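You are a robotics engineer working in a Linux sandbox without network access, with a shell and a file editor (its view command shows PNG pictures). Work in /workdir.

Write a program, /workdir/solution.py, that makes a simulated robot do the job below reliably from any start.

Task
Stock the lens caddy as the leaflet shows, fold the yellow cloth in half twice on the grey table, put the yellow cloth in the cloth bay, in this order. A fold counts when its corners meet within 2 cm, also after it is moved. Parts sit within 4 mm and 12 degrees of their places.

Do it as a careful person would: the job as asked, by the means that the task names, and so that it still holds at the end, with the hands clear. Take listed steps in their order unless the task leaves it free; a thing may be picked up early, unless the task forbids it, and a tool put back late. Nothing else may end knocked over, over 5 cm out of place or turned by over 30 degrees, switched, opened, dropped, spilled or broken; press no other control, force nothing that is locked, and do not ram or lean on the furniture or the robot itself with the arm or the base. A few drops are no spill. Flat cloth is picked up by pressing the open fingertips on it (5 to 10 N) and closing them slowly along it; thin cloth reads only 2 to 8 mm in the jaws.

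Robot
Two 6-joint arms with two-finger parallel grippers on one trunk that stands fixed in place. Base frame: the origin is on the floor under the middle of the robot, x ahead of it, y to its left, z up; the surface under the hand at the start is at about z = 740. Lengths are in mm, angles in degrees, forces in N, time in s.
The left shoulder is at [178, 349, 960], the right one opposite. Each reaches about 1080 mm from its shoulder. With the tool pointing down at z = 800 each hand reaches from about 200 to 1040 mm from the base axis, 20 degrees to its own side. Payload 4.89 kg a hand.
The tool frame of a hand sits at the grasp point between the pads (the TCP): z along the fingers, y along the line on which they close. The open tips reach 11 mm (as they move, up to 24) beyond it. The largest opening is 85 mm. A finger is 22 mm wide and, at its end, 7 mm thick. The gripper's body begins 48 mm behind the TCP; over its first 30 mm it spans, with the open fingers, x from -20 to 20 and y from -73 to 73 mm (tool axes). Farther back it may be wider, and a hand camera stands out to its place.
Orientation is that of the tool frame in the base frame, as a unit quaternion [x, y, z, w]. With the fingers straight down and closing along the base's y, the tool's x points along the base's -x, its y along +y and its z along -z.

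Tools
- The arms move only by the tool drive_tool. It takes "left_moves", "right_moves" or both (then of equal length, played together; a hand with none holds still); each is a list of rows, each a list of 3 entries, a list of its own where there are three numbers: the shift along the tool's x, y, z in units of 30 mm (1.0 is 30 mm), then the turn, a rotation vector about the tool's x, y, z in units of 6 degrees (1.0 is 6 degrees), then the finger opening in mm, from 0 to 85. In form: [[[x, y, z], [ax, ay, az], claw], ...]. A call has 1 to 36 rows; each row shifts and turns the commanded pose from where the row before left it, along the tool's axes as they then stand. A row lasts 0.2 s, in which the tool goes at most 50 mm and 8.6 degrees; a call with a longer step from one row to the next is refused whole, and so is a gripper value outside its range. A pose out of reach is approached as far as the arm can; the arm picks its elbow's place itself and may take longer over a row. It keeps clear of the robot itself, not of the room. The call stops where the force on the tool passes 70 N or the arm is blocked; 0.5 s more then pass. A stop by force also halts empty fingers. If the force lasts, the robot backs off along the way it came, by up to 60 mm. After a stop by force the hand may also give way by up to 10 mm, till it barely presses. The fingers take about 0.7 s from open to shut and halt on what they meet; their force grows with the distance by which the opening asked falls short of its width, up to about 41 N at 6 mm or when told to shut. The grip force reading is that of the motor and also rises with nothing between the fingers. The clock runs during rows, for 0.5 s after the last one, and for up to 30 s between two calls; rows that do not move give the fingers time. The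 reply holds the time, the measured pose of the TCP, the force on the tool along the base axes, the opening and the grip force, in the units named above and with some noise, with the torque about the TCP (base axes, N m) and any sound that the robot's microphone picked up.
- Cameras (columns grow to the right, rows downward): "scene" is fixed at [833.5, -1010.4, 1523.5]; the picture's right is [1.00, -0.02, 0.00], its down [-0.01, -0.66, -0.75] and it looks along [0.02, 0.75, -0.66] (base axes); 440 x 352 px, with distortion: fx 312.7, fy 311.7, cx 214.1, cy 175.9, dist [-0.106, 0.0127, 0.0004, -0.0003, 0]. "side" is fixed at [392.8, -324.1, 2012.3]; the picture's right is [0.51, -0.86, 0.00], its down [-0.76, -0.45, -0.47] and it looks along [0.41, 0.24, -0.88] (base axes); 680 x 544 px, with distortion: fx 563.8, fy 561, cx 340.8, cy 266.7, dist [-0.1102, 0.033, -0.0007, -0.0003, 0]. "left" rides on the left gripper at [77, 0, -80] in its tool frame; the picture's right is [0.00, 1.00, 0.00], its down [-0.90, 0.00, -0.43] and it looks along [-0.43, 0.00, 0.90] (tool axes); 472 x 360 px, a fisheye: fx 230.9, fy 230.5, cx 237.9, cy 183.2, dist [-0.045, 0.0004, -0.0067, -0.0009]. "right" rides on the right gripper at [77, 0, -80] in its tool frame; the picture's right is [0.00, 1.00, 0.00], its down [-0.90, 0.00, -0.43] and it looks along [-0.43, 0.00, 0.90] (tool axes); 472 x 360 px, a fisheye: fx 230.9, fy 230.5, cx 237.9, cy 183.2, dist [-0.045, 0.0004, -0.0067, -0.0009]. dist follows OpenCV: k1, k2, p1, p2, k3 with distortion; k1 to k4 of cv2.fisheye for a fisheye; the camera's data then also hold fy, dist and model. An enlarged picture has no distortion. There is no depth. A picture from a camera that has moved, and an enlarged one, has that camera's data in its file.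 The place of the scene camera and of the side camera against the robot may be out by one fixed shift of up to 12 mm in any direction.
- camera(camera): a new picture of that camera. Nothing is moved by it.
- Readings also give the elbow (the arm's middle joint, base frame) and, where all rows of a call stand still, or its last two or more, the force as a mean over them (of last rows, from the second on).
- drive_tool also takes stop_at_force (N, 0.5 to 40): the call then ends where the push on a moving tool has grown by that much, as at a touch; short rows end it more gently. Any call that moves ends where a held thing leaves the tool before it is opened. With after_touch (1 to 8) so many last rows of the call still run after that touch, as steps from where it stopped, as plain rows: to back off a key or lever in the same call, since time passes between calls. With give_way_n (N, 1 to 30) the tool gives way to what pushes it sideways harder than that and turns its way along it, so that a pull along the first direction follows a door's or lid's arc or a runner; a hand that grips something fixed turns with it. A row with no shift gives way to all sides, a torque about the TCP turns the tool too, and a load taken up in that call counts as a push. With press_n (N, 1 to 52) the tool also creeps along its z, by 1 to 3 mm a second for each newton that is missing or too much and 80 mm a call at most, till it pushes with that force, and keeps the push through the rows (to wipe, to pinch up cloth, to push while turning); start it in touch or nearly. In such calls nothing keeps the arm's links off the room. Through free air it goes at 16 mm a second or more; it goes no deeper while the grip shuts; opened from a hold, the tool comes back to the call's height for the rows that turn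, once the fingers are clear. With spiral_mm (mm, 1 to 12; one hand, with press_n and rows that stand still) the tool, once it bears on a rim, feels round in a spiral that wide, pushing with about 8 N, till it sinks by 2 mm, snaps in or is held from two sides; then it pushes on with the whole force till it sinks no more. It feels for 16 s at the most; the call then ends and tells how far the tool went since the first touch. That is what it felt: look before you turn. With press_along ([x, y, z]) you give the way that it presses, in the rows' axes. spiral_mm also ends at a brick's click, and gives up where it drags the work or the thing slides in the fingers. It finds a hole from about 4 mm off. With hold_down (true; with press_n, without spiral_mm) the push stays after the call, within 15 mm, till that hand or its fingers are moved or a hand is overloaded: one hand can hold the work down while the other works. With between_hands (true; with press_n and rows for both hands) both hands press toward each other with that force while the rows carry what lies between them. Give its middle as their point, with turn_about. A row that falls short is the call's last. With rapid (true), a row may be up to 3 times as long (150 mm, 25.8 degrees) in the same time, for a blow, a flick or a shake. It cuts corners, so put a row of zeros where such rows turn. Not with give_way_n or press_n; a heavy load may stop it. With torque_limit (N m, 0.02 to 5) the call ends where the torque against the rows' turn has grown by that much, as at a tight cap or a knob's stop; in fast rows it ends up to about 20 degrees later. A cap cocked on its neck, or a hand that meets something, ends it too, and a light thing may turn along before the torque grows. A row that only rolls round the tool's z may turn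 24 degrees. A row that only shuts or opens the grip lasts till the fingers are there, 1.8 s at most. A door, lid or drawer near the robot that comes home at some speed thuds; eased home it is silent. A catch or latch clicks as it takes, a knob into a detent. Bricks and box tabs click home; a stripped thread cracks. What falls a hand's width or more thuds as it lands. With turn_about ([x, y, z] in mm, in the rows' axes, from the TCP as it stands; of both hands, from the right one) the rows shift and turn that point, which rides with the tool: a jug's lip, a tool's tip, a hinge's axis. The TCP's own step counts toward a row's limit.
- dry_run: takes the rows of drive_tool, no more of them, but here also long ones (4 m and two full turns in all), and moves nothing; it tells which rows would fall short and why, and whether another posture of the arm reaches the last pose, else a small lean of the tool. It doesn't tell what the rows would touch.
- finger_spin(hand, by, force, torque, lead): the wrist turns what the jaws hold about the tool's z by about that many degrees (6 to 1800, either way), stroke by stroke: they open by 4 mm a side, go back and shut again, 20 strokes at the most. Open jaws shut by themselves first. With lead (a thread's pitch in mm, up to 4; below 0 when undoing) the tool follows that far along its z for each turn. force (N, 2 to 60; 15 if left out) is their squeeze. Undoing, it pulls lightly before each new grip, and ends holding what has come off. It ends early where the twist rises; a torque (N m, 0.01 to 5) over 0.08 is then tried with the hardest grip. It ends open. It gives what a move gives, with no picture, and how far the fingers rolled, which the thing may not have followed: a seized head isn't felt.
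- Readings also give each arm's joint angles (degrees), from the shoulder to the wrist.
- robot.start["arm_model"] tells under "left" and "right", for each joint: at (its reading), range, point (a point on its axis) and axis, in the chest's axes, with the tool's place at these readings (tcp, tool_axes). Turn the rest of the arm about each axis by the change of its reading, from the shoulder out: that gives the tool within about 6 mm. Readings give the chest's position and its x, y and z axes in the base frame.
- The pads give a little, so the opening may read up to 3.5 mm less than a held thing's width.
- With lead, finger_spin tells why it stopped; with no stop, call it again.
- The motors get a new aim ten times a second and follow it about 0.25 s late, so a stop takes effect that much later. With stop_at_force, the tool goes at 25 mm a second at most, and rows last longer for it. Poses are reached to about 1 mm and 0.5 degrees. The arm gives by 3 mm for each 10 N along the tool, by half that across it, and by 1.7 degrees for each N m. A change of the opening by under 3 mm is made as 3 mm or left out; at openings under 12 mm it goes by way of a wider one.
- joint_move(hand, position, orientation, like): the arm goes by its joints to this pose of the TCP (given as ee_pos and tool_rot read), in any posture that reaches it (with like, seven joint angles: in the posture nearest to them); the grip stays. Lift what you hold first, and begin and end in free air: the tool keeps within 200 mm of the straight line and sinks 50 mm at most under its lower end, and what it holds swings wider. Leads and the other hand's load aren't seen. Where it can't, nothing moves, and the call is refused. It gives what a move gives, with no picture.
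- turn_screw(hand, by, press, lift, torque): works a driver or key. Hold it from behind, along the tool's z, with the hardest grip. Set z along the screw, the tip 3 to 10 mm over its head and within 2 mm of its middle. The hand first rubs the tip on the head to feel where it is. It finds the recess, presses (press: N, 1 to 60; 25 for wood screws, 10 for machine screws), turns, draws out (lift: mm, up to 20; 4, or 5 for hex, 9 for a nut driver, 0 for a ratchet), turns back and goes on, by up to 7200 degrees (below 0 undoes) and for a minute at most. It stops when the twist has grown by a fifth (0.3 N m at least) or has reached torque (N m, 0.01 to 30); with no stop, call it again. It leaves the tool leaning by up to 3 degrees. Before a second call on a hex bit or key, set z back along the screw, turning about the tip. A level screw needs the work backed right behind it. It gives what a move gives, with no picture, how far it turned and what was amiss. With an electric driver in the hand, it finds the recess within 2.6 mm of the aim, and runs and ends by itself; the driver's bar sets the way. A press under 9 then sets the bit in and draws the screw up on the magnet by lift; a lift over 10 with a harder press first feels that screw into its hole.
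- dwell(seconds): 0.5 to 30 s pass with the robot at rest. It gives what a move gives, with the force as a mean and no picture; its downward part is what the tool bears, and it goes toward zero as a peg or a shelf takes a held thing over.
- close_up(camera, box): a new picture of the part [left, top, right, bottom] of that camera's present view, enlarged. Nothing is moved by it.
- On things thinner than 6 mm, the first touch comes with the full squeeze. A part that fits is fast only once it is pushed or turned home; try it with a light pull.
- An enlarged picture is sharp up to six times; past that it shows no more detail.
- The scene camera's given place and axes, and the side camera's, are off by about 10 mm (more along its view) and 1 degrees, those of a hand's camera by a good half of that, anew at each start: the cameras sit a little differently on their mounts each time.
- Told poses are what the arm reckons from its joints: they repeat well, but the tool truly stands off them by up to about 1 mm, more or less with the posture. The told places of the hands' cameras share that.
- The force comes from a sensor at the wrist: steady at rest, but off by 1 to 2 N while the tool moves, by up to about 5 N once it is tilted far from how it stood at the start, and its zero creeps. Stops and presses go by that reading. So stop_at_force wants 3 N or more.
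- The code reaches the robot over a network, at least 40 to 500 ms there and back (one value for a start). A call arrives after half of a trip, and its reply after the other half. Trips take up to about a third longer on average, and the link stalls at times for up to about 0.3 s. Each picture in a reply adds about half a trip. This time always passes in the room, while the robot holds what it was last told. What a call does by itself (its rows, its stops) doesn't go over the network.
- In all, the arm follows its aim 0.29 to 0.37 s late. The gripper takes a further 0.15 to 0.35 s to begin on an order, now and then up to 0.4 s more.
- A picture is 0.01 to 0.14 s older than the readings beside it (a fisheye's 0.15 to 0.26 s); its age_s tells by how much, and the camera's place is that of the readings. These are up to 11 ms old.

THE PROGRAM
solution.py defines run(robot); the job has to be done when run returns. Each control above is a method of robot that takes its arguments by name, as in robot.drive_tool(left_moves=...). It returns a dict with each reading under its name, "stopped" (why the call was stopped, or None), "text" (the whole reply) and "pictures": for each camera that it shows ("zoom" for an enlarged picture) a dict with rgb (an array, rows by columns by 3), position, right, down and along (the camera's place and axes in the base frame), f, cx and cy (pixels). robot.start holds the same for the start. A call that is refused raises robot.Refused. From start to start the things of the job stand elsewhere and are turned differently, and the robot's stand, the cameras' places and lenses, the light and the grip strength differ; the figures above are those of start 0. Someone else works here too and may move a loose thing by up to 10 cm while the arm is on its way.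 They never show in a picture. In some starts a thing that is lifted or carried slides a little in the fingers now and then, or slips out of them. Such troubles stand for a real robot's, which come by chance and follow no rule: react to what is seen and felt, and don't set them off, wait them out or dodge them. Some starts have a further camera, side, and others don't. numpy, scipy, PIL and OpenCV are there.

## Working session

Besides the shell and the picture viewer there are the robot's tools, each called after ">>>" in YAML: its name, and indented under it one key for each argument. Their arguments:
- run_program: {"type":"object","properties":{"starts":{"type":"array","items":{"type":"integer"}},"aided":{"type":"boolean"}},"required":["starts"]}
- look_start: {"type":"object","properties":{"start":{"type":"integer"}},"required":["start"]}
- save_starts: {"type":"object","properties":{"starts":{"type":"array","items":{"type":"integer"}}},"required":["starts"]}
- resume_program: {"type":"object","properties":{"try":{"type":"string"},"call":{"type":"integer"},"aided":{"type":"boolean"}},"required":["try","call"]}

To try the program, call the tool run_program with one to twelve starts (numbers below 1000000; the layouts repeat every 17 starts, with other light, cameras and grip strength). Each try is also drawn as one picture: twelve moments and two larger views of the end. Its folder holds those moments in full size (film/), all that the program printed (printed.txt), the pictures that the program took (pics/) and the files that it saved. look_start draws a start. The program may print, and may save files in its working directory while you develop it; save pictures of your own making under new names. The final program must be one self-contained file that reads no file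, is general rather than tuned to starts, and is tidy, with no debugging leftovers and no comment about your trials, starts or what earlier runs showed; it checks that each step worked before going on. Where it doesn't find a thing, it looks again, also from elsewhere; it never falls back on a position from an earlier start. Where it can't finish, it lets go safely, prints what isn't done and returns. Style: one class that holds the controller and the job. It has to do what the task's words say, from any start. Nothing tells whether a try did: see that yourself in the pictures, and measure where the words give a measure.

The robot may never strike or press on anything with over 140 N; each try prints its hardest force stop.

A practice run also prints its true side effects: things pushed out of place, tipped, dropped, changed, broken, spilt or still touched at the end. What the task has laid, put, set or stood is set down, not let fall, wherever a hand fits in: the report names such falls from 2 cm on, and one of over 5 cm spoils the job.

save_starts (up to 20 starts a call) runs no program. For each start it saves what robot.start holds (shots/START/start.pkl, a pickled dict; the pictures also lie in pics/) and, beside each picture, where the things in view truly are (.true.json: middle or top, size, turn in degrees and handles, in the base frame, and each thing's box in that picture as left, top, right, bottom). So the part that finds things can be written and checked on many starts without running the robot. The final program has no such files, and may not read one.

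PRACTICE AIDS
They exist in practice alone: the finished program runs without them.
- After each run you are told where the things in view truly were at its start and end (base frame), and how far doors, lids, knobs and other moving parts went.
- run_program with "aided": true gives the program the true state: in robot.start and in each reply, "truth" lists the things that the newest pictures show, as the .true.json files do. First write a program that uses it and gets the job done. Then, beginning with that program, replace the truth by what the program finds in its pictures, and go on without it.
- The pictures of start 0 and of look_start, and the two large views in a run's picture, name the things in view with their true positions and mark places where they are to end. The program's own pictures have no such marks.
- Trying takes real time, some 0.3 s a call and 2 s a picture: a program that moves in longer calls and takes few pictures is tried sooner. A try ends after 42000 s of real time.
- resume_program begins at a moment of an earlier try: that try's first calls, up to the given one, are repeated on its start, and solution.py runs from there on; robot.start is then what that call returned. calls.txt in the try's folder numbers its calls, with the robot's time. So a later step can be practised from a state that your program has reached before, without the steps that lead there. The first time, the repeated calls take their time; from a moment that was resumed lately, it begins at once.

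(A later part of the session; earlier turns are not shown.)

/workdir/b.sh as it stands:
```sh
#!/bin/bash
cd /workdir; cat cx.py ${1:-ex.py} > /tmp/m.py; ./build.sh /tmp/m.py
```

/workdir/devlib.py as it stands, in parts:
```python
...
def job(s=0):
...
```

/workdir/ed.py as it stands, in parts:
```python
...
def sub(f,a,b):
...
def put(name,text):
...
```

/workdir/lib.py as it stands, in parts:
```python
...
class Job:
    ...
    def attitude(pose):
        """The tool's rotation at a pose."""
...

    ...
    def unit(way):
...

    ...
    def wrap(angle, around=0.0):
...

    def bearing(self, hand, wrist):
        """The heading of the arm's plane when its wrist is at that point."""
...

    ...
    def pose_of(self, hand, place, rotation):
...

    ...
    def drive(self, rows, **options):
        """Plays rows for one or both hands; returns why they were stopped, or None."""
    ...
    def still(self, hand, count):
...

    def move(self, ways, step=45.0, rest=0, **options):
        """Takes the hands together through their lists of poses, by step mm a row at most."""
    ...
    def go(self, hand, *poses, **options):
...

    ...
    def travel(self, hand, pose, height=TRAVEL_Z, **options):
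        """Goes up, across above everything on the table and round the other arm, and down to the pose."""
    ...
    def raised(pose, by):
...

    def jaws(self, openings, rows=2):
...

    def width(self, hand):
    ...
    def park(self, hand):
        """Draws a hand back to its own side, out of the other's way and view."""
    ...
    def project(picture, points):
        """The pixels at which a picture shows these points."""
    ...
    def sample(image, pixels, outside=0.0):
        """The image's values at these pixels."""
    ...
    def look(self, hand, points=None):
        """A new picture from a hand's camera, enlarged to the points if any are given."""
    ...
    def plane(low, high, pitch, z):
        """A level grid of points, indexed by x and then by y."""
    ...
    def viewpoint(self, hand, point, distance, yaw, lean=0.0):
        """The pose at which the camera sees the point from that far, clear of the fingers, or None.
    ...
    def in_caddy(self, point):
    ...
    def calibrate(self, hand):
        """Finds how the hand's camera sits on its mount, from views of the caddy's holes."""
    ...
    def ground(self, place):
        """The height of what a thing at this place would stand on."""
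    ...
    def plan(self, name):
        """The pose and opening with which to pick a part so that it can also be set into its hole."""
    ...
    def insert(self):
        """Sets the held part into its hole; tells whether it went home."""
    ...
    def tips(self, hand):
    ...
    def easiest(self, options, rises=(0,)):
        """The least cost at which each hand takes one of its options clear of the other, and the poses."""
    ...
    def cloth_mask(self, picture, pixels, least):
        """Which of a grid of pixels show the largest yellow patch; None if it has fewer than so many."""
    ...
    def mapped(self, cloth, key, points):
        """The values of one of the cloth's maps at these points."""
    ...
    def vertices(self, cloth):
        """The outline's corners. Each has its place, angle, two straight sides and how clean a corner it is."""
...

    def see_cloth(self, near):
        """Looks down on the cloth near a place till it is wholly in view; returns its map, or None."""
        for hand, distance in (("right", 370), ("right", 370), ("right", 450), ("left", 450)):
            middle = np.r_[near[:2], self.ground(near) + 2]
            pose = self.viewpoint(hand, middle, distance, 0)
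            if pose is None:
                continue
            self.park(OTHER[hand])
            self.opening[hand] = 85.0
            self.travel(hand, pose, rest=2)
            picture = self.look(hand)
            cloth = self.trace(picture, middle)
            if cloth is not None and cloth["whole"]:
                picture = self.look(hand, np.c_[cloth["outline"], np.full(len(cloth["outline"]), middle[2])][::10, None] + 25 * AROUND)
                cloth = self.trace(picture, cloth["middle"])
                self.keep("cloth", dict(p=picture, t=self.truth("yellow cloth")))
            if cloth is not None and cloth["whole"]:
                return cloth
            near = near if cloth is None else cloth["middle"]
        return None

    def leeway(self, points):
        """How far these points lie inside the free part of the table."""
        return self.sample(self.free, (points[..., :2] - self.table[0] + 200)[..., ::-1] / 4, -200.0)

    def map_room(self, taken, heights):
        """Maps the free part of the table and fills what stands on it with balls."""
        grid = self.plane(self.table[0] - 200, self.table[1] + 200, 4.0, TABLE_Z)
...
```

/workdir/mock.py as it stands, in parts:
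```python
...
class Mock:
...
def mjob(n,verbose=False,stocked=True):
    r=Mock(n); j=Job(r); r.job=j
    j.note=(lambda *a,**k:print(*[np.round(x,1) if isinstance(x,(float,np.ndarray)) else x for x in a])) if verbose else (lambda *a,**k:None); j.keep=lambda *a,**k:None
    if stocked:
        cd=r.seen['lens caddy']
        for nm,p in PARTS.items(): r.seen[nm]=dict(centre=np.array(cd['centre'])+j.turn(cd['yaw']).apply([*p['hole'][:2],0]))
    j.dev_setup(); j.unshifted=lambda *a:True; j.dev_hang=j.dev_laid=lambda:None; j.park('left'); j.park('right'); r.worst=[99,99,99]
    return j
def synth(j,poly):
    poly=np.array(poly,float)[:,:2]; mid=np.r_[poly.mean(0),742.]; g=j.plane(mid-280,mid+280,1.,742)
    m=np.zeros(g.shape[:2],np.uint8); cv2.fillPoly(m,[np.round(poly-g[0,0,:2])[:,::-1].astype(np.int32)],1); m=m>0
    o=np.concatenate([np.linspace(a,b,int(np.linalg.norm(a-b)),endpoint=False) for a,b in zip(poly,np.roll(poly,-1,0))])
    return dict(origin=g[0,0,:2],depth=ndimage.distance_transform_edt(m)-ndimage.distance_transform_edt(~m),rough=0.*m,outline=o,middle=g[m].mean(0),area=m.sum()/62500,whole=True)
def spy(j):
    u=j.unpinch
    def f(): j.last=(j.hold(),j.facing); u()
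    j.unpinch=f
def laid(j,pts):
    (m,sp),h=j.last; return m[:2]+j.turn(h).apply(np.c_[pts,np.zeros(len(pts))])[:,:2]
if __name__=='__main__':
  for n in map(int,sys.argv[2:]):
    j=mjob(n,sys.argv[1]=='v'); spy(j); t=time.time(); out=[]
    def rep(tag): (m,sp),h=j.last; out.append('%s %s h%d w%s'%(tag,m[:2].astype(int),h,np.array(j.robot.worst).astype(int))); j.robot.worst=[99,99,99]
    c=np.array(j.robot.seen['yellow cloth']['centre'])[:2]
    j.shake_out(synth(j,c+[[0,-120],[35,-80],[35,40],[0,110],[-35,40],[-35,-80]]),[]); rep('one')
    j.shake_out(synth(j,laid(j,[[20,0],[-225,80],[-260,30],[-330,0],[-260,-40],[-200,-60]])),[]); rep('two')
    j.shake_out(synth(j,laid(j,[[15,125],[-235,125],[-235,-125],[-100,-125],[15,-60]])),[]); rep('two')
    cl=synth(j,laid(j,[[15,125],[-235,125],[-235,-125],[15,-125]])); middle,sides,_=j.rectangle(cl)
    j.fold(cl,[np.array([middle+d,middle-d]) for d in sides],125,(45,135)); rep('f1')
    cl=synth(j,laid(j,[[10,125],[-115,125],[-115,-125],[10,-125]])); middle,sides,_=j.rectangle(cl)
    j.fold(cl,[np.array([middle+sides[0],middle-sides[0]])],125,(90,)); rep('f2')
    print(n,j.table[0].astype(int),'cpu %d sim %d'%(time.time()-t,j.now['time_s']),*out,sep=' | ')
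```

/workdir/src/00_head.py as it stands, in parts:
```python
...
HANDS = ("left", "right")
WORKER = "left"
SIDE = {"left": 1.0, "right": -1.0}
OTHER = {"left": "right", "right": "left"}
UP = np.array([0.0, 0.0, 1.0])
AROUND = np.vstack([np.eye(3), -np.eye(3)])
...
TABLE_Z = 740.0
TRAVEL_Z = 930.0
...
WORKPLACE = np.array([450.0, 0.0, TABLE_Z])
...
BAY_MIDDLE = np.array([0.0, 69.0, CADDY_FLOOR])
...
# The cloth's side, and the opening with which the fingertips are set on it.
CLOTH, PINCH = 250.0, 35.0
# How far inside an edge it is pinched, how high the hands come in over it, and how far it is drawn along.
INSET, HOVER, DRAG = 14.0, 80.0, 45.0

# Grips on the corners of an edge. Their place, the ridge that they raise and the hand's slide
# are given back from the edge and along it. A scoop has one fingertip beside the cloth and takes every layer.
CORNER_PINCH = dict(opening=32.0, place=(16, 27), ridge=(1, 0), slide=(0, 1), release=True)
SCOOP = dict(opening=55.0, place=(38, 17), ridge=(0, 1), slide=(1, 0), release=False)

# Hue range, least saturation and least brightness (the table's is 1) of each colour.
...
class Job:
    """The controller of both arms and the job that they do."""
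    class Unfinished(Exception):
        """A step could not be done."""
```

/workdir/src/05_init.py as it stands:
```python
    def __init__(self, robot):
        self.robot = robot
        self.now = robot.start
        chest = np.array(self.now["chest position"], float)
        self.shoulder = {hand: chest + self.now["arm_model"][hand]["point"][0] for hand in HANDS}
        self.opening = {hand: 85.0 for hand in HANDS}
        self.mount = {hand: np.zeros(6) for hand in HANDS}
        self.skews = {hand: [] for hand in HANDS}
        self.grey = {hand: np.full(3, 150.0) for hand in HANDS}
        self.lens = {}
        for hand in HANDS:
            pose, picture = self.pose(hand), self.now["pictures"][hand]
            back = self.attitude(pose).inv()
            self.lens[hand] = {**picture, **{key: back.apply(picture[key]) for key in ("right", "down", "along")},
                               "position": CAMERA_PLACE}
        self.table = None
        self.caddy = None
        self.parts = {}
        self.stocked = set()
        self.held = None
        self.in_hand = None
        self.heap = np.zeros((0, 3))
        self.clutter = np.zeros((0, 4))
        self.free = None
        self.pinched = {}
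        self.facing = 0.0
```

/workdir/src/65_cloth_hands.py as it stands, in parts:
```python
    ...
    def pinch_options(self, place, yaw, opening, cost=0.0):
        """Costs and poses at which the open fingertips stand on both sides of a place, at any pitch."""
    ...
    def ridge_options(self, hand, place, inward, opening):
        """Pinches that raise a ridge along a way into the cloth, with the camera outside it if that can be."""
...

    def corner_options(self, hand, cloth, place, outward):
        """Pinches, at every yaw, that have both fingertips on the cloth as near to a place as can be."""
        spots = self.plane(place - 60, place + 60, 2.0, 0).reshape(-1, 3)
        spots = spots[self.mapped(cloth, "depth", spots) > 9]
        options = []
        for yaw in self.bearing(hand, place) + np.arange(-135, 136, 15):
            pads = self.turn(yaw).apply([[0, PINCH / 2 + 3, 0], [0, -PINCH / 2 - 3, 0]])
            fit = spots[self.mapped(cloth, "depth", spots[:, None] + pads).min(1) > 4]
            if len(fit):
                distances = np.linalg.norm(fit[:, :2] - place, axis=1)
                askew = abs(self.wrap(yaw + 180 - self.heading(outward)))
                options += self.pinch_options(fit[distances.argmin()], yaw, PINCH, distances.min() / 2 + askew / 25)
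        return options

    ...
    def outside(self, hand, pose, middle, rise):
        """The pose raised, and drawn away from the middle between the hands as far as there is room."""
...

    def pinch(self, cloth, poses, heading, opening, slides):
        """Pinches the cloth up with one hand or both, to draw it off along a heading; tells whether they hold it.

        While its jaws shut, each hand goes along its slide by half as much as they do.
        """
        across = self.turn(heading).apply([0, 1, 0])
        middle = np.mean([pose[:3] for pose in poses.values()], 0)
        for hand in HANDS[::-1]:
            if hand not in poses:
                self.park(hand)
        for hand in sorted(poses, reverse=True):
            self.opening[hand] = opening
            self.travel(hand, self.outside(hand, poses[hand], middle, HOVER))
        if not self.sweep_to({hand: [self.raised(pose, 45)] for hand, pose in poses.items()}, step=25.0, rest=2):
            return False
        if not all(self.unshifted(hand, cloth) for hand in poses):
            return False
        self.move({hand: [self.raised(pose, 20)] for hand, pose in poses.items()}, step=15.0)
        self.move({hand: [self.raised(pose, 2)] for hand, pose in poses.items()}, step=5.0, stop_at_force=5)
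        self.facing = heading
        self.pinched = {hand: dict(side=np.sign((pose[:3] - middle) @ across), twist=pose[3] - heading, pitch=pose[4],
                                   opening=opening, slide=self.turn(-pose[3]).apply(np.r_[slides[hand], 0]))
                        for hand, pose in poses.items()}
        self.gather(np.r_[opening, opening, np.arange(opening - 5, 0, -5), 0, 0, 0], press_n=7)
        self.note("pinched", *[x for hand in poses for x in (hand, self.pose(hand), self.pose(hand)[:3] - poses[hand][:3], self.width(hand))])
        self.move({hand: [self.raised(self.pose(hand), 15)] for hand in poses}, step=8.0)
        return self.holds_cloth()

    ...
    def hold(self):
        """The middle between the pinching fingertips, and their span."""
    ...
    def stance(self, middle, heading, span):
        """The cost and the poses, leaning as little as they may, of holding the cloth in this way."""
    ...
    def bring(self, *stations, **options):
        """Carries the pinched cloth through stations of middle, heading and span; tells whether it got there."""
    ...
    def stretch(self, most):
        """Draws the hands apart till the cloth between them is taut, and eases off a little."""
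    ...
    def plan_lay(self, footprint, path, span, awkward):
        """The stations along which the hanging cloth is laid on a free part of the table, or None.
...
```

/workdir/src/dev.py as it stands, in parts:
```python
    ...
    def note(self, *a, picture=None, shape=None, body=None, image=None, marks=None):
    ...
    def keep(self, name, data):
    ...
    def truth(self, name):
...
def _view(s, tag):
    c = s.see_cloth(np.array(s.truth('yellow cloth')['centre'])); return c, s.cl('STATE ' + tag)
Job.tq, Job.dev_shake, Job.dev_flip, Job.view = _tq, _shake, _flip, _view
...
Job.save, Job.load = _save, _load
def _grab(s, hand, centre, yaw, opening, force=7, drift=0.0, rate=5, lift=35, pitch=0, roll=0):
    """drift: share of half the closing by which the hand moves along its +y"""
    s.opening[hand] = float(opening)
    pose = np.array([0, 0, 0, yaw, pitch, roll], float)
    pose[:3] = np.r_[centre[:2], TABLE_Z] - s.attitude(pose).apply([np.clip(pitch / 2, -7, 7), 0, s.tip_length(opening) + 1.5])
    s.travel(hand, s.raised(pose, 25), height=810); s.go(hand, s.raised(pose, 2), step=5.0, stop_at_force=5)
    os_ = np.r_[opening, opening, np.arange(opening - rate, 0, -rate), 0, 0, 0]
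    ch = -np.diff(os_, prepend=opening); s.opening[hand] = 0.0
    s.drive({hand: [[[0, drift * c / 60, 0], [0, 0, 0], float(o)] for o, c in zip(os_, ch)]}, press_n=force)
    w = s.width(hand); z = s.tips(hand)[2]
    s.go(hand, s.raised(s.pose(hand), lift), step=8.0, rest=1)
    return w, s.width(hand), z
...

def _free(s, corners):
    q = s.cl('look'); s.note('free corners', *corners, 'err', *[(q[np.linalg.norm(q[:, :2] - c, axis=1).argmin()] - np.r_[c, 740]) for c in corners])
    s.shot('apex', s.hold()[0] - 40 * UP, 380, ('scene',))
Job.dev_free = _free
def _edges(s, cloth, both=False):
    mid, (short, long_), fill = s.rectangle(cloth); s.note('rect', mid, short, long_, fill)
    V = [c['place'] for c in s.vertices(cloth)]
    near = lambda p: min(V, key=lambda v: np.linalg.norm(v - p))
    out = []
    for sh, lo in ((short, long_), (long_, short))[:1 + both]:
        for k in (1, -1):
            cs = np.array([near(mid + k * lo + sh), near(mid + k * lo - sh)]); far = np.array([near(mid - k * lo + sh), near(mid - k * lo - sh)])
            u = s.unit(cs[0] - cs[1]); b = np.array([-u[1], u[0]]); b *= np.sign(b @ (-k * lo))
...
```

```bash
cd /workdir && cp -r src src_old_1600 && cat > /tmp/p1.py <<'EOF'
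from ed import *
sub('00_head.py','''CLOTH, PINCH = 250.0, 35.0
# How far inside an edge it is pinched, how high the hands come in over it, and how far it is drawn along.
INSET, HOVER, DRAG = 14.0, 80.0, 45.0

# Grips on the corners of an edge. Their place, the ridge that they raise and the hand's slide
# are given back from the edge and along it. A scoop has one fingertip beside the cloth and takes every layer.
CORNER_PINCH = dict(opening=32.0, place=(16, 27), ridge=(1, 0), slide=(0, 1), release=True)
SCOOP = dict(opening=55.0, place=(38, 17), ridge=(0, 1), slide=(1, 0), release=False)
''','''CLOTH, PINCH = 250.0, 32.0
# How high the hands come in over it, and how far it is drawn along the table.
HOVER, DRAG = 80.0, 45.0
# Where a corner is pinched: back from the edge that is taken up, and along it.
CORNER_GRIP = np.array([16.0, 27.0])
''')
put('trace','''
    def trace(self, picture, low, high):
        """The cloth as a picture shows it from above, mapped at 1 mm to the pixel between two places; or None.

        depth is the distance from its outline, positive inside, and rough how much it is creased.
        """
        grid = self.plane(low, high, 1.0, self.ground((low + high) / 2) + 2)
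        pixels = self.project(picture, grid)
        tone = self.sample(picture["tone"], pixels)
        mask = self.cloth_mask(picture, pixels, 0.07 * CLOTH ** 2)
        if mask is None:
            return None
        outline = max(cv2.findContours(mask.astype(np.uint8), cv2.RETR_EXTERNAL, cv2.CHAIN_APPROX_NONE)[0], key=len)
        outline = ndimage.gaussian_filter1d(outline[:, 0, ::-1].astype(float), 1.5, axis=0, mode="wrap")
        run = np.cumsum(np.linalg.norm(outline - np.roll(outline, 1, 0), axis=1))
        outline = np.stack([np.interp(np.arange(0, run[-1], 1.0), run, axis, period=run[-1]) for axis in outline.T], -1)
        depth = ndimage.distance_transform_edt(mask) - ndimage.distance_transform_edt(~mask)
        shade = np.log(tone[..., :2].mean(-1) + 0.05)
        rough = ndimage.gaussian_gradient_magnitude(shade, 2.0) * (depth > 5)
        shown = ndimage.binary_erosion(self.sample(picture["open"], pixels) > 0.99)
        return dict(grid=grid, origin=grid[0, 0, :2], depth=depth, rough=rough, outline=outline + grid[0, 0, :2],
                    middle=grid[mask].mean(0), area=mask.sum() / CLOTH ** 2, whole=shown[depth > -4].all())

    def relief(self, pictures, grid):
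        """How high the cloth stands over a grid: the level at which its weave matches in pictures taken side by side."""
        levels = np.arange(-7.5, 50, 1.5)
        shades = [np.log(picture["rgb"][..., :2].mean(-1) + 8) for picture in pictures]
        costs = []
        for level in levels:
            weaves = []
            for picture, shade in zip(pictures, shades):
                seen = self.sample(shade, self.project(picture, grid + level * UP))
                weave = cv2.GaussianBlur(seen, (0, 0), 1.0) - cv2.GaussianBlur(seen, (0, 0), 3.5)
                weaves.append(weave / np.sqrt(cv2.GaussianBlur(weave ** 2, (0, 0), 3.0) + 1e-6))
            costs.append(cv2.GaussianBlur(np.var(weaves, 0), (0, 0), 4.0))
        best = np.clip(np.argmin(costs, 0), 1, len(levels) - 2)
        below, at, above = np.take_along_axis(np.array(costs), np.array([best - 1, best, best + 1]), 0)
        return levels[best] + 1.5 * np.clip((below - above) / np.maximum(2 * (below + above - 2 * at), 1e-6), -1, 1)
''')
put('see_cloth','''
    def see_cloth(self, near):
        """Looks down on the cloth near a place till it is wholly in view; returns its map, or None."""
        hands = HANDS if self.ground(near) > TABLE_Z else HANDS[::-1]
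        for hand, distance in ((hands[0], 370), (hands[0], 370), (hands[0], 450), (hands[1], 450)):
            middle = np.r_[near[:2], self.ground(near) + 2]
            poses = [self.viewpoint(hand, middle + [0, aside, 0], distance, 0) for aside in (0, 60, -60)]
            if any(pose is None for pose in poses):
                continue
            self.park(OTHER[hand])
            self.opening[hand] = 85.0
            self.travel(hand, poses[0], rest=2)
            cloth = self.trace(self.look(hand), middle - 280, middle + 280)
            if cloth is not None and cloth["whole"]:
                low, high = cloth["outline"].min(0) - 20, cloth["outline"].max(0) + 20
                bounds = np.c_[cloth["outline"], np.full(len(cloth["outline"]), middle[2])][::10, None] + 25 * AROUND
                pictures = [self.look(hand, bounds)]
                for pose in poses[1:]:
                    self.go(hand, pose, rest=3)
                    pictures.append(self.look(hand, bounds))
                cloth = self.trace(pictures[0], low, high)
                self.keep("cloth", dict(p=pictures, t=self.truth("yellow cloth"), low=low, high=high, tag=self.dev_tag))
            if cloth is not None and cloth["whole"]:
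                return dict(cloth, height=self.relief(pictures, cloth["grid"]))
            near = near if cloth is None else cloth["middle"]
        return None
''')
put('corner_options','''
    def corner_options(self, hand, cloth, place, inward):
        """Pinches, at every yaw, as near to a place on the outline as can be; best with their ridge along a way inward.

        Both fingertips have to stand on the cloth unless it is bunched up between them.
        """
        spots = self.plane(place - 70, place + 70, 2.0, 0).reshape(-1, 3)
        spots = spots[self.mapped(cloth, "depth", spots) > 7]
        bunched = self.mapped(cloth, "height", spots) > 9
        costs = np.linalg.norm(spots[:, :2] - place, axis=1) / 2
        costs += 0.7 * np.maximum(0, 14 - self.mapped(cloth, "depth", spots))
        options = []
        for askew in range(-180, 180, 15) if len(spots) else ():
            yaw = self.wrap(self.heading(inward) + askew, self.bearing(hand, place))
            pads = self.turn(yaw).apply([[0, PINCH / 2 + 3, 0], [0, -PINCH / 2 - 3, 0]])
            short = np.maximum(0, 7 - self.mapped(cloth, "depth", spots[:, None] + pads).min(1))
            total = costs + np.where(short < 3.5, 0.7 * short, np.where(bunched, 6.0, 100.0))
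            cost = total.min() + 9 * np.sin(np.radians(askew)) ** 2 + abs(askew) / 30
            options += self.pinch_options(spots[total.argmin()], yaw, PINCH, cost) if total.min() < 100 else []
        return options
''')
sub('65_cloth_hands.py','''    def pinch(self, cloth, poses, heading, opening, slides):
        """Pinches the cloth up with one hand or both, to draw it off along a heading; tells whether they hold it.

        While its jaws shut, each hand goes along its slide by half as much as they do.
        """''','''    def pinch(self, cloth, poses, heading, opening, anchor=None):
        """Pinches the cloth up with one hand or both, to draw it off along a heading; tells whether they hold it.

        While the jaws shut, the fingertips on the side of the anchor, a place, stand still.
        """''')
sub('65_cloth_hands.py','''        self.pinched = {hand: dict(side=np.sign((pose[:3] - middle) @ across), twist=pose[3] - heading, pitch=pose[4],
                                   opening=opening, slide=self.turn(-pose[3]).apply(np.r_[slides[hand], 0]))
                        for hand, pose in poses.items()}
''','''        for hand, pose in poses.items():
            inward = 0 * UP if anchor is None else self.unit(np.r_[anchor[:2] - self.tips(hand)[:2], 0])
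            self.pinched[hand] = dict(side=np.sign((pose[:3] - middle) @ across), twist=pose[3] - heading, pitch=pose[4],
                                      slide=self.turn(-pose[3]).apply(inward) * [0, 1, 0])
''')
put('gather','''
    def gather(self, openings, press):
        """Takes the jaws through these openings with their tips pressed on the cloth, each hand along its slide."""
        rows = {}
        for hand, grip in self.pinched.items():
            pose = self.pose(hand)
            way = self.attitude(pose).inv().apply(self.turn(pose[3]).apply(grip["slide"]))
            changes = np.diff(openings, prepend=self.opening[hand])
            rows[hand] = [[(-way * change / 60).tolist(), [0, 0, 0], float(opening)]
                          for opening, change in zip(openings, changes)]
            self.opening[hand] = float(openings[-1])
        self.drive(rows, press_n=press)
''')
sub('65_cloth_hands.py','0, 0, 0], press_n=7)','0, 0, 0], 7)')
put('lay','''
    def lay(self, depth, half_width, awkward):
        """Lays the cloth, which hangs this deep, out by drawing it along the table; tells whether that went as planned."""
        footprint = self.footprint((25, half_width), (-235, max(half_width, 85)), (-depth - DRAG, 20))
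        path = [(-depth - DRAG, depth + 15), (-DRAG - 20, 35), (0, 14)]
        stations = self.plan_lay(footprint, path, self.hold()[1], awkward)
        return (stations is not None and self.bring(stations[0], step=30.0, rest=6)
                and self.bring(*stations[1:], step=22.0, rest=2))
''')
put('unpinch','''
    def unpinch(self, smooth):
        """Sets the pinched cloth down, lowering it first if it still hangs, and lifts the hands off it.

        To smooth it, the fingertips press on it while they part, and come off it gently, as it is stretched then.
        Returns the place near which it lies.
        """
        (middle, span), hands = self.hold(), list(self.pinched)
        if middle[2] > self.ground(middle) + 30:
            places = self.plane(self.table[0], self.table[1], 20.0, TABLE_Z).reshape(-1, 3)
            place = places[np.argmax(np.minimum(self.leeway(places), 150) - np.linalg.norm(places - WORKPLACE, axis=1) / 5)]
            self.note("LOWERING", middle, place)
            self.bring((np.r_[place[:2], max(middle[2], TRAVEL_Z)], self.facing, span), step=25.0)
            self.bring((place + 18 * UP, self.facing, span), step=25.0)
        middle = self.hold()[0]
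        if smooth:
            self.move({hand: [self.raised(self.pose(hand), TABLE_Z + 4 - self.tips(hand)[2])] for hand in hands},
                      step=5.0, stop_at_force=4)
            self.cl("touch")
            self.gather(np.r_[0, 0, 0, np.linspace(12, PINCH + 15, 9), PINCH + 15, PINCH + 15], 6)
            self.move({hand: [self.raised(self.pose(hand), 4)] for hand in hands}, step=0.6)
        else:
            self.jaws({hand: 30.0 for hand in hands}, 5)
        self.cl("opened")
        self.pinched = {}
        self.move({hand: [self.raised(self.pose(hand), 40)] for hand in hands}, step=10.0)
        self.move({hand: [self.outside(hand, self.pose(hand), middle, HOVER - 40)] for hand in hands}, step=25.0)
        return middle
''')
EOF
python3 /tmp/p1.py && cat > src/70_spread.py <<'EOF'
    # ------------------------------------------------------- spreading the cloth

    @staticmethod
    def footprint(*corners):
        """Points all over a shape that is symmetric about the x axis, from the corners of one half."""
        return np.array([[x, share * y, 0] for first, second in zip(corners, corners[1:])
                         for x, y in np.linspace(first, second, 6) for share in np.linspace(-1, 1, 7)])

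    def holds_on(self, cloth, released):
        """Places by which the cloth could be taken up, one or two each, and how much they promise; the best first."""
        corners = self.vertices(cloth)
        for corner in corners:
            corner["trust"] = self.dev_trust(cloth, corner)
            corner["used"] = any(np.linalg.norm(place[:2] - corner["place"]) < 60 for place in released)
        holds = [(0.12 + 0.3 * corner["trust"] - abs(corner["angle"] - 70) / 600 - 0.3 * corner["used"], [corner["place"]])
                 for corner in corners]
        ends = [(corner, dict(place=end, trust=0.0, clean=0.0, used=False)) for corner in corners for end in corner["ends"]]
        for one, other in [*combinations(corners, 2), *ends]:
            span = np.linalg.norm(one["place"] - other["place"])
            straight = np.abs(self.mapped(cloth, "depth", np.linspace(one["place"], other["place"], 20))).max() < 16
            value = 0.2 * (one["trust"] + other["trust"]) + 0.15 * (one["clean"] + other["clean"])
            value += 0.25 * min(1.0, span / (CLOTH - 15)) - 0.6 * (one["used"] and other["used"])
            if span < 1.14 * CLOTH:
                value += 0.3 * one["trust"] * other["trust"] + 0.12 * straight
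            if span > 135:
                holds.append((value, [one["place"], other["place"]]))
        self.note("corners", *[(c["place"].round().tolist(), int(c["angle"]), round(float(c["clean"]), 1), round(float(c["trust"]), 1)) for c in corners])
        return sorted(((value + self.chance.normal(0, 0.04), places) for value, places in holds), key=lambda hold: -hold[0])

    def plan_hold(self, cloth, places):
        """The cost of pinching these places, the poses, and the heading behind which the cloth trails."""
        middle = np.mean(places, 0)
        way = self.unit(middle - cloth["middle"][:2])
        if len(places) == 1:
            choices = [{"right": places[0]}, {"left": places[0]}]
        else:
            line = self.unit(places[0] - places[1])
            way = way - (way @ line) * line
            choices = [dict(zip(HANDS, order)) for order in (places, places[::-1])
                       if (order[0] - order[1]) @ [0, 1] > -0.3 * np.linalg.norm(order[0] - order[1])]
        plans = []
        for choice in choices:
            options = {hand: self.corner_options(hand, cloth, place, -way) for hand, place in choice.items()}
            cost, poses = self.easiest(options, (0, HOVER))
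            if len(choice) > 1:
                cost += abs(self.wrap(self.heading(choice["left"] - choice["right"]) - 100)) / 4
            plans.append((cost + 30 * ("right" not in choice), poses, self.heading(way)))
        return min(plans, key=lambda plan: plan[0])

    def off_line(self, heading, wanted):
        """How far the line from the right hand to the left would be from a wanted one, at this heading."""
        return abs(heading + self.wrap(90 * self.pinched["left"]["side"] + self.facing, 90) - self.facing - wanted)

    def shake_out(self, cloth, released):
        """Takes the cloth up by its best corners and lays it out anew.

        Returns the place near which it then lies, and those at which the fingers have left it.
        """
        best, poses = -np.inf, None
        for value, places in self.holds_on(cloth, released):
            if value > best + 0.02:
                cost, *plan = self.plan_hold(cloth, places)
                self.note("hold", value, cost, *[place.round() for place in places])
                if value - cost / 400 > best:
                    best, (poses, heading), anchor = value - cost / 400, plan, np.mean(places, 0)
        if poses is None:
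            raise self.Unfinished("the cloth lies out of reach")
        laid = False
        if self.pinch(cloth, poses, heading, PINCH, anchor if len(poses) > 1 else None):
            middle, span = self.hold()
            self.cl("taken")
            over = np.r_[(middle[:2] + cloth["middle"][:2]) / 2, TABLE_Z + 1.2 * CLOTH]
            if len(poses) == 1:
                laid = (self.bring((over, heading, 0), step=30.0)
                        and self.lay(1.3 * CLOTH, 20, lambda heading: abs(self.wrap(heading + 90)) / 3))
            else:
                square = min(heading + np.arange(-180, 181, 5), key=lambda heading: self.off_line(heading, 90))
                laid = (self.bring((over - 100 * UP, heading, span), (over, square, span), step=30.0, rest=3)
                        and self.stretch(1.36 * CLOTH) and self.dev_hang()
                        and self.lay(CLOTH, self.hold()[1] / 2 + 25, lambda heading: self.off_line(heading, 90) / 3))
        if not self.pinched:
            return cloth["middle"], []
        self.note("laid", laid, *[self.width(hand) for hand in self.pinched])
        released = [self.tips(hand) for hand in self.pinched]
        return self.unpinch(True) - self.turn(self.facing).apply([120 * laid, 0, 0]), released

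    def rectangle(self, cloth):
        """The middle and the half sides, as vectors, of the least rectangle round the cloth; the short side first."""
        corners = cv2.boxPoints(cv2.minAreaRect(cloth["outline"].astype(np.float32))).astype(float)
        return corners.mean(0), *sorted([(corners[1] - corners[0]) / 2, (corners[2] - corners[1]) / 2], key=np.linalg.norm)

    def quadrangle(self, cloth):
        """The cloth's four outermost points in turn, beginning with the ends of a long side."""
        _, short, long = (self.unit(way) for way in self.rectangle(cloth))
        reach = cloth["outline"] @ np.array([short - long, short + long, long - short, -long - short]).T
        return np.array([cloth["outline"][far > far.max() - 1.5].mean(0) for far in reach.T])

    def flaw(self, cloth):
        """By how many mm the cloth misses lying flat and square."""
        corners = self.quadrangle(cloth)
        sides = np.linalg.norm(corners - np.roll(corners, 1, 0), axis=1)
        diagonals = np.linalg.norm(corners[:2] - corners[2:], axis=1)
        bows = np.abs(self.mapped(cloth, "depth", np.linspace(corners, np.roll(corners, 1, 0), 20)))
        self.note("flaw", sides.round(), diagonals.round(), bows.max(0).round(), cloth["area"], np.percentile(cloth["height"][cloth["depth"] > 5], [10, 50, 90, 99]))
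        return max(np.abs(sides - CLOTH).max(), np.abs(diagonals - 2 ** 0.5 * CLOTH).max() / 1.4, bows.max())

EOF
git mv 2>/dev/null; cat > src/75_fold.py <<'EOF'
    # ------------------------------------------------- folding it and stowing it

    def plan_edge(self, corners, back):
        """The cost and the poses of taking an edge by its two corners; back is the way from it into the cloth."""
        plans = []
        for left, right in (corners, corners[::-1]):
            line = self.unit(left - right)
            options = {hand: self.ridge_options(hand, corner + CORNER_GRIP @ [back, -SIDE[hand] * line], back, PINCH)
                       for hand, corner in zip(HANDS, (left, right))}
            cost, poses = self.easiest(options, (0, HOVER)) if line[1] > -0.3 else (np.inf, None)
            plans.append((cost + abs(self.wrap(self.heading(line) - 90)) / 6, poses))
        return min(plans, key=lambda plan: plan[0])

    def free_corners(self, beyond):
        """The corners of the cloth on the table, at least so far ahead of the hands, from right to left; or None."""
        turn, corners = self.turn(self.facing), []
        for hand in sorted(self.pinched, key=lambda hand: self.pinched[hand]["side"]):
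            local = self.plane((beyond, -70), (220, 90), 1.0, 0) * [1, self.pinched[hand]["side"], 1]
            grid = np.r_[self.tips(hand)[:2], TABLE_Z + 2] + turn.apply(local.reshape(-1, 3)).reshape(local.shape)
            picture = self.look(hand)
            mask = self.cloth_mask(picture, self.project(picture, grid), 300)
            if mask is None:
                return None
            ahead, aside = np.nonzero(mask)
            far = ahead + aside >= (ahead + aside).max() - 2
            corners.append(grid[ahead[far], aside[far], :2].mean(0))
            self.note("free", picture=picture, marks=np.r_[corners[-1], TABLE_Z + 2])
        self.dev_free(corners)
        return np.array(corners) if abs(np.linalg.norm(corners[0] - corners[1]) - CLOTH) < 40 else None

    def over_corners(self, beyond, steps, **options):
        """Looks for the free corners and takes the held ones through steps, ahead and up, from where they would meet."""
        corners = self.free_corners(beyond)
        if corners is None:
            return False
        heading = self.wrap(self.heading(corners[1] - corners[0]) - 90, self.facing)
        way, span = self.turn(heading).apply([1, 0, 0]), self.hold()[1]
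        return self.bring(*[(np.r_[corners.mean(0), TABLE_Z + up] + (ahead - CORNER_GRIP[0]) * way, heading, span)
                            for ahead, up in steps], **options)

    def fold_over(self, cloth):
        """Folds the flat cloth in half. Returns the place near which it lies, and the way to its open side or None.

        It is lifted by the corners of one edge, its free half is laid out on the table,
        and the held corners are brought forward onto the free ones.
        """
        plans, quadrangle = [], self.quadrangle(cloth)
        for corners in np.stack([quadrangle, np.roll(quadrangle, 1, 0)], 1):
            back = self.unit(corners[0] - corners[1])[::-1] * [1, -1]
            back *= np.sign(back @ (cloth["middle"][:2] - corners[0]))
            plans.append((*self.plan_edge(corners, back), corners, back))
        _, poses, corners, back = min(plans, key=lambda plan: plan[0])
        self.note("fold plan", [p[0] for p in plans], *(poses or {}).values())
        folded = False
        if poses is not None and self.pinch(cloth, poses, self.heading(-back), PINCH, corners.mean(0) + CORNER_GRIP[0] * back):
            middle, span = self.hold()
            half = CLOTH / 2
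            arm = half - CORNER_GRIP[0]
            path = [(half + 65, half + arm + 15), (half + 25, half + arm - 10), (15, arm + 12), (-20, arm + 5), (0.25 * arm, 0.95 * arm), (arm, 14)]
            stations = self.plan_lay(self.footprint((45, half + 5), (-half - 10, half + 5)),
                                     [(ahead - arm, up) for ahead, up in path], span,
                                     lambda heading: self.off_line(heading, 90) / 3)
            peel = [(middle + np.r_[aback * back, up], self.facing, span) for aback, up in ((100, 130), (130, half + arm + 10))]
            self.cl("taken")
            folded = (stations is not None and self.bring(*peel, stations[0], step=28.0, rest=8) and self.dev_hang()
                      and self.bring(*stations[1:5], step=16.0, rest=2)
                      and self.over_corners(35, [(-0.25 * arm, 0.65 * arm), (6, 26)], step=12.0, rest=2)
                      and self.over_corners(-25, [(5, 19), (0, 10)], step=6.0))
            self.cl("placed")
        if not self.pinched:
            return cloth["middle"], None
        way = self.turn(self.facing).apply([1, 0, 0])
        return self.unpinch(True) - 50 * way, way[:2] if folded else None

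    def halve(self, cloth, places, line, opening, half):
        """Folds the cloth by lifting it along the line of the fold and laying both halves out together.

        Returns the place near which it then lies, and the way to its new fold or None.
        """
        middle, depth = np.mean(places, 0), half - opening / 2
        if len(places) > 1:
            choices = [dict(zip(HANDS, sorted(places, key=lambda place: -place[1])))]
        else:
            choices = [{"right": middle}, {"left": middle}]
        plans = [self.easiest({hand: self.ridge_options(hand, place, middle - place if len(places) > 1 else line, opening)
                               for hand, place in choice.items()}, (0, HOVER, depth + 25)) for choice in choices]
        poses = min(plans, key=lambda plan: plan[0])[1]
        across = np.array([line[1], -line[0], 0])
        way = max(across, -across, key=lambda way: self.leeway(np.r_[middle, 0] + np.outer([-half, half / 2], way)).min() - 20 * way[0])
        self.note("halve", [plan[0] for plan in plans], *(poses or {}).values(), way)
        folded = False
        if poses is not None and self.pinch(cloth, poses, self.heading(way), opening):
            (middle, span), heading = self.hold(), self.facing
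            self.cl("taken")
            top, back, low, end = [(np.r_[middle[:2], TABLE_Z + up] + ahead * way, heading, span) for ahead, up in
                                   ((0, depth + 25), (-depth / 2 - 50, depth + 20), (depth / 2 - 25, 30), (depth / 2, 12))]
            folded = (self.bring(top, back, step=14.0, rest=4) and self.dev_hang() and self.bring(low, end, step=12.0, rest=2))
            self.cl("placed")
        if not self.pinched:
            return cloth["middle"], None
        return self.unpinch(False) - depth / 2 * way, way[:2] if folded else None

    def fold_across(self, cloth):
        """Folds the flat cloth in half by the middles of two opposite edges."""
        corners = self.quadrangle(cloth)
        middles = (corners + np.roll(corners, 1, 0)) / 2
        ends = max(middles[::2], middles[1::2], key=lambda ends: abs(ends[0, 1] - ends[1, 1]))
        line = self.unit(ends[0] - ends[1])
        near, way = self.halve(cloth, [ends[0] - 22 * line, ends[1] + 22 * line], line, 40.0, CLOTH / 2)
        return near, None if way is None else -way

    def fold_again(self, cloth, open_side, inset):
        """Folds the strip in half, by a place midway between the corners of its open side."""
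        corners = self.quadrangle(cloth)
        corners = max(corners[:2], corners[2:], key=lambda side: side.mean(0) @ open_side)
        line = self.unit(corners[0] - corners[1])[::-1] * [1, -1]
        line *= -np.sign(line @ open_side)
        return self.halve(cloth, [corners.mean(0) + inset * line], line, 60.0, np.linalg.norm(corners[0] - corners[1]) / 2)

    def stow(self, cloth, fold_side):
        """Takes the folded cloth by its last fold and lays it into the bay; tells whether it got there."""
        opening = 55.0
        middle, short, long = self.rectangle(cloth)
        out = max(short, -short, long, -long, key=lambda side: self.unit(side) @ fold_side)
        way = self.unit(out)
        place = middle + out - (opening / 2 - 10) * way
        options = [option for ridge in (1, -1) for option in self.ridge_options(WORKER, place, ridge * way[::-1] * [1, -1], opening)]
        poses = self.easiest({WORKER: options}, (0, HOVER))[1]
        stowed = False
        if poses is not None and self.pinch(cloth, poses, self.heading(way), opening, middle):
            self.cl("taken")
            start = np.r_[self.hold()[0][:2], TABLE_Z]
            depth = (start[:2] - middle + out) @ way
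            lift = [(start + np.r_[-back * depth * way, up], self.facing, 0) for back, up in ((0.3, 0.7 * depth), (0.5, depth + 120))]
            path = ((0, depth + 116), (0, depth + 14), (30, depth - 10), (0.75 * depth + 5, 0.45 * depth), (depth + 6, 12))
            plans = []
            for heading in self.wrap(self.heading(self.caddy[1].apply([1, 0, 0])) + np.arange(0, 360, 90), self.facing):
                stations = [(self.in_caddy(BAY_MIDDLE) + self.turn(heading).apply([ahead - 66, 0, up]), heading, 0) for ahead, up in path]
                plans.append((sum(self.stance(*station)[0] for station in stations) / 3 + abs(heading - self.facing) / 20, stations))
            stations = min(plans, key=lambda plan: plan[0])[1]
            self.note("bay plans", [plan[0] for plan in plans], depth)
            stowed = (self.bring(*lift, step=14.0) and self.dev_hang() and self.bring(stations[0], step=25.0, rest=5)
                      and self.bring(*stations[1:], step=10.0, rest=2))
        if self.pinched:
            self.unpinch(False)
        return stowed

EOF
rm src/70_fold.py
python3 - <<'EOF'
from ed import *
sub('05_init.py','''        self.facing = 0.0
''','''        self.facing = 0.0
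        self.chance = np.random.default_rng(0)
''')
s=open('/workdir/src/dev.py').read()
i=s.index('def _grab(')
s=s[:i]+'''def _free(s, corners):
    q = s.cl('look'); s.note('free corners', *corners, 'err', *[(q[np.linalg.norm(q[:, :2] - c, axis=1).argmin()] - np.r_[c, 740]) for c in corners])
Job.dev_free = _free
Job.dev_tag = ''
def _trust(s, cloth, corner):
    return float(np.interp(np.linalg.norm(s.tq()[:, :2] - corner['place'], axis=1).min(), [15, 35], [1, 0]))
Job.dev_trust = _trust
def _pairs(s, tag):
    q = s.tq(); d = np.linalg.norm(q[:, None] - q, axis=-1)
    s.note('PAIRS', tag, 'ab %d cd %d | ad %d bc %d | ac %d bd %d' % (d[0, 1], d[2, 3], d[0, 3], d[1, 2], d[0, 2], d[1, 3]))
Job.pairs = _pairs
'''
open('/workdir/src/dev.py','w').write(s)
EOF
cat > e13.py <<'EOF'
def see(s, near, tag):
    s.dev_tag = tag
    cloth = s.see_cloth(near) or s.see_cloth(np.array(s.truth('yellow cloth')['centre'], float))
    if cloth is None: raise s.Unfinished('lost')
    s.cl('STATE ' + tag); return cloth
def main(s):
    s.dev_setup(); s.park('left'); s.calibrate('right'); s.park('right'); s.calibrate('left')
    near, released, n, cycle = np.array(s.truth('yellow cloth')['centre'], float), [], 0, 0
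    LIMIT = 560
    while s.now['time_s'] < LIMIT:
        cloth = see(s, near, 's%d' % n); f = s.flaw(cloth); s.note('FLAW', n, f)
        if f > 14 + 1.5 * n:
            near, released = s.shake_out(cloth, released); n += 1; continue
        s.save(near=near); v = (s.S + cycle) % 2; cycle += 1; n = 0; released = []
        near, side = s.fold_across(cloth) if v else s.fold_over(cloth)
        if side is None: s.note('FOLD1 FAILED'); continue
        cloth = see(s, near, 'f1'); s.pairs('fold1 V%d' % (1 + v)); s.save(near=near, side=side)
        inset = (45, 60)[(s.S // 2) % 2]
        near, side = s.fold_again(cloth, side, inset)
        if side is None: s.note('FOLD2 FAILED'); continue
        cloth = see(s, near, 'f2'); s.pairs('fold2 inset %d' % inset); s.save(near=near, side=side)
        if s.now['time_s'] > LIMIT - 230:
            ok = s.stow(cloth, side); see(s, s.in_caddy(BAY_MIDDLE), 'bay'); s.pairs('stowed %s' % ok); return
        near, released = s.shake_out(cloth, [])
EOF
./b.sh e13.py; python3 -c "
import pyflakes" 2>&1 | tail -1
```

```text
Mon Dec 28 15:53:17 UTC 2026
ModuleNotFoundError: No module named 'pyflakes'
```

```bash
cd /workdir && python3 - <<'EOF'
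s=open('mock.py').read()
i=s.index('def spy(j)')
s=s[:i].replace("rough=0.*m,","rough=0.*m,height=0.*m,grid=g,").replace("j.dev_hang=j.dev_laid=lambda:None;","j.dev_hang=lambda:True; j.cl=lambda *a:None; j.dev_trust=lambda c,k:1.0;")+'''
def spy(j):
    u=j.unpinch
    def f(*a): j.last=(j.hold(),j.facing); return u(*a)
    j.unpinch=f
    def free(beyond):
        if beyond>0: j.fc=j.hold()[0][:2]+j.turn(j.facing).apply([[98,-125,0],[98,125,0]])[:,:2]
        return j.fc
    j.free_corners=free
def laid(j,pts):
    (m,sp),h=j.last; return m[:2]+j.turn(h).apply(np.c_[pts,np.zeros(len(pts))])[:,:2]
if __name__=='__main__':
  for n in map(int,sys.argv[2:]):
    j=mjob(n,sys.argv[1]=='v',sys.argv[1]!='u'); spy(j); t=time.time(); out=[]
    def rep(tag): (m,sp),h=j.last; out.append('%s %s h%d w%s'%(tag,m[:2].astype(int),h,np.array(j.robot.worst).astype(int))); j.robot.worst=[99,99,99]
    c=np.array(j.robot.seen['yellow cloth']['centre'])[:2]
    j.shake_out(synth(j,c+[[0,-120],[35,-80],[35,40],[0,110],[-35,40],[-35,-80]]),[]); rep('a')
    j.shake_out(synth(j,laid(j,[[15,125],[-235,125],[-235,-125],[-100,-125],[15,-60]])),[]); rep('b')
    cl=synth(j,laid(j,[[15,125],[-235,125],[-235,-125],[15,-125]])); assert j.flaw(cl)<4
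    if n%2:
        near,side=j.fold_across(cl); rep('V2 %s'%(side is not None)); cl=synth(j,laid(j,[[10,125],[-115,125],[-115,-125],[10,-125]]))
    else:
        near,side=j.fold_over(cl); rep('V1 %s'%(side is not None)); cl=synth(j,laid(j,[[15,125],[-110,125],[-110,-125],[15,-125]]))
    if side is not None:
      near,side=j.fold_again(cl,side,55); rep('f2 %s'%(side is not None))
      cl=synth(j,laid(j,[[10,62],[-115,62],[-115,-62],[10,-62]]))
      ok=j.stow(cl,side); rep('stow %s'%ok)
    print(n,j.table[0].astype(int),'cpu %d sim %d'%(time.time()-t,j.now['time_s']),*out,sep=' | ',flush=True)
'''
open('mock.py','w').write(s)
EOF
(timeout 550 python3 mock.py q 0 1 2 3 4 5 6 7 > /tmp/m1.txt 2>&1 &  timeout 550 python3 mock.py q 8 9 10 11 12 13 14 15 16 > /tmp/m2.txt 2>&1; wait); cat /tmp/m1.txt /tmp/m2.txt
```

```text
0 | [ 607 -640] | cpu 3 sim 219 | a [ 883 -159] h-30 w[14 11  2] | b [810   8] h75 w[-40  -1  -9] | V1 True [678 -99] h180 w[ 26  12 -21] | f2 True [719 -52] h90 w[99 78 99] | stow True [948  93] h254 w[99 37 -7]
1 | [ 457 -740] | cpu 2 sim 197 | a [ 769 -140] h15 w[23 -7 13] | b [ 516 -140] h-180 w[31  4 14] | V2 True [ 574 -140] h-180 w[89 16 86] | f2 True [634 -92] h90 w[99 62 27] | stow True [818 117] h75 w[99 10 45]
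2 | [ 507 -740] | cpu 2 sim 204 | a [ 831 -103] h15 w[23  4  4] | b [ 567 -103] h-180 w[31 25  8] | V1 True [578 -92] h-180 w[27 58 74] | f2 True [619 -44] h90 w[99 71 99] | stow True [883 170] h89 w[99 10 16]
3 | [ 557 -640] | cpu 2 sim 207 | a [ 845 -160] h-30 w[23 19  8] | b [760   8] h75 w[-40   3   2] | V2 True [681 -84] h165 w[89 30 -3] | f2 True [751 -54] h75 w[99 67 99] | stow True [831 160] h86 w[99 13 11]
4 | [ 407 -690] | cpu 2 sim 203 | a [731 -54] h0 w[23 -3 99] | b [467 -54] h180 w[34 22 59] | V1 True [478 -54] h-180 w[27 59 99] | f2 True [519  -6] h90 w[99 78 99] | stow True [773 224] h91 w[99 10 99]
5 | [ 557 -740] | cpu 2 sim 197 | a [881 -92] h0 w[23  3  0] | b [617 -91] h180 w[34 18  5] | V2 True [674 -89] h-180 w[54 10 10] | f2 True [734 -42] h90 w[99 37 21] | stow True [912 190] h94 w[99 10  1]
6 | [ 557 -690] | cpu 3 sim 212 | a [ 833 -234] h-30 w[23 30  5] | b [809 -77] h60 w[-36  -1  -6] | V1 True [ 761 -113] h60 w[ 16   1 -15] | f2 True [ 699 -125] h150 w[99 18 57] | stow True [785  85] h188 w[99 33  4]
7 | [ 407 -790] | cpu 2 sim 197 | a [ 731 -142] h15 w[23  2 55] | b [ 467 -142] h-180 w[31 16 18] | V2 True [ 524 -139] h-180 w[54 13 99] | f2 True [584 -92] h90 w[99 36 59] | stow True [761 128] h88 w[99 10 81]
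8 | [ 457 -640] | cpu 2 sim 203 | a [769 -64] h0 w[ 23 -10  96] | b [517 -52] h180 w[34 41 18] | V1 True [528 -15] h-180 w[27 56 99] | f2 True [569  31] h90 w[99 84 99] | stow True [816 199] h68 w[99 10 90]
9 | [ 457 -790] | cpu 2 sim 199 | a [ 781 -190] h30 w[  13   -9 -100] | b [ 504 -213] h-180 w[16 -7  3] | V2 True [ 562 -211] h-180 w[54 10 30] | f2 True [ 622 -164] h90 w[99 42  3] | stow True [806  73] h98 w[99 10  5]
10 | [ 507 -740] | cpu 2 sim 204 | a [831 -91] h0 w[23  3 18] | b [566 -79] h180 w[34 18  1] | V1 True [578 -80] h-180 w[27 56 86] | f2 True [619 -32] h90 w[99 72 99] | stow True [879 186] h89 w[99 10 25]
11 | [ 507 -740] | cpu 2 sim 137 | a [ 783 -271] h-30 w[23 11  7] | b [ 747 -127] h60 w[-36   2   4] | V2 False [ 603 -172] h-29 w[89 26 13]
12 | [ 557 -790] | cpu 2 sim 207 | a [ 833 -189] h45 w[18  4 -4] | b [ 593 -273] h180 w[30 -5 -3] | V1 True [ 628 -214] h-180 w[27 99 10] | f2 True [ 669 -166] h90 w[99 99 99] | stow True [877 -38] h-56 w[99 14  2]
13 | [ 557 -690] | cpu 2 sim 196 | a [881 -54] h0 w[23 -3  3] | b [616 -53] h180 w[34 22  5] | V2 True [674 -51] h-180 w[54 13 28] | f2 True [734  -4] h90 w[99 45 18] | stow True [916 238] h94 w[99 10  1]
14 | [ 557 -740] | cpu 2 sim 204 | a [ 881 -103] h0 w[23 -3  4] | b [ 617 -104] h180 w[34 15  0] | V1 True [628 -92] h-180 w[27 20 35] | f2 True [669 -44] h90 w[99 54 99] | stow True [871 185] h93 w[99 10  1]
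15 | [ 557 -790] | cpu 2 sim 197 | a [ 809 -166] h60 w[18 20  6] | b [ 593 -249] h180 w[31  0 -2] | V2 True [ 650 -249] h-180 w[89 32 16] | f2 True [ 718 -202] h90 w[99 71  4] | stow True [849   2] h90 w[99 12  0]
16 | [ 507 -690] | cpu 2 sim 204 | a [831 -53] h0 w[23 -3 33] | b [567 -54] h180 w[34 19 12] | V1 True [578 -54] h-180 w[27 36 99] | f2 True [619  -6] h90 w[99 65 99] | stow True [817 257] h101 w[99 10 63]
```

```bash
cd /workdir && cat > /tmp/dbg.py <<'EOF'
import sys; sys.path.insert(0,'/workdir')
import mock, traceback
from mock import *
old=Mock.drive_tool
def dt(s,**k):
    w=np.array(s.worst).copy(); r=old(s,**k)
    if s.worst[0]<min(w[0],5) or s.worst[2]<min(w[2],-15):
        print('   !!',np.array(s.worst).astype(int),[f.name for f in traceback.extract_stack()[2:-1]],[s.job.pose_of(h,r[h+'_ee_pos'],Rotation.from_quat(r[h+'_tool_rot'])).round() for h in HANDS])
    return r
Mock.drive_tool=dt
for n in (0,9,11):
    j=mjob(n,n==11); spy(j); c=np.array(j.robot.seen['yellow cloth']['centre'])[:2]; print('---',n)
    nt=j.note; j.note=lambda *a,**k:None
    j.shake_out(synth(j,c+[[0,-120],[35,-80],[35,40],[0,110],[-35,40],[-35,-80]]),[])
    j.shake_out(synth(j,laid(j,[[15,125],[-235,125],[-235,-125],[-100,-125],[15,-60]])),[]); j.note=nt
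    if n==11: j.fold_across(synth(j,laid(j,[[15,125],[-235,125],[-235,-125],[15,-125]])))
EOF
python3 /tmp/dbg.py 2>&1 | cut -c1-330
```

```text
--- 0
   !! [-40  11   2] ['pinch', 'travel', 'go', 'move', 'drive'] [array([ 932.,   -9.,  849., -166.,  -32.,    0.]), array([ 948.,  -69.,  845., -120.,  -16.,    0.])]
--- 9
   !! [  13   55 -100] ['pinch', 'gather', 'drive'] [array([ 624., -231.,  766., -180.,   -0.,    0.]), array([ 616., -376.,  766., -165.,   -0.,    0.])]
--- 11
   !! [-36   2   7] ['pinch', 'travel', 'go', 'move', 'drive'] [array([ 839., -117.,  850., -175.,  -24.,   -0.]), array([ 865., -191.,  845., -120.,   -8.,    0.])]
halve [0.0] [ 743.3 -134.4  763.5 -120.     0.     0. ] [ 640.7 -312.2  763.5   60.     0.     0. ] [ 0.9 -0.5 -0. ]
pinched left [ 743.3 -134.4  765.5 -120.    -0.     0. ] [0. 0. 2.] 1.5 right [ 640.7 -312.2  765.5   60.    -0.     0. ] [-0. -0.  2.] 1.5
NO STANCE ((array([ 715.82, -237.01,  770.  ]), np.float64(-29.99999999999996), np.float64(205.3306559571619)), (array([ 737.47, -249.51,  752.  ]), np.float64(-29.99999999999996), np.float64(205.3306559571619)))
LOWERING [ 603.2 -172.   865. ] [ 667. -220.  740.]
```

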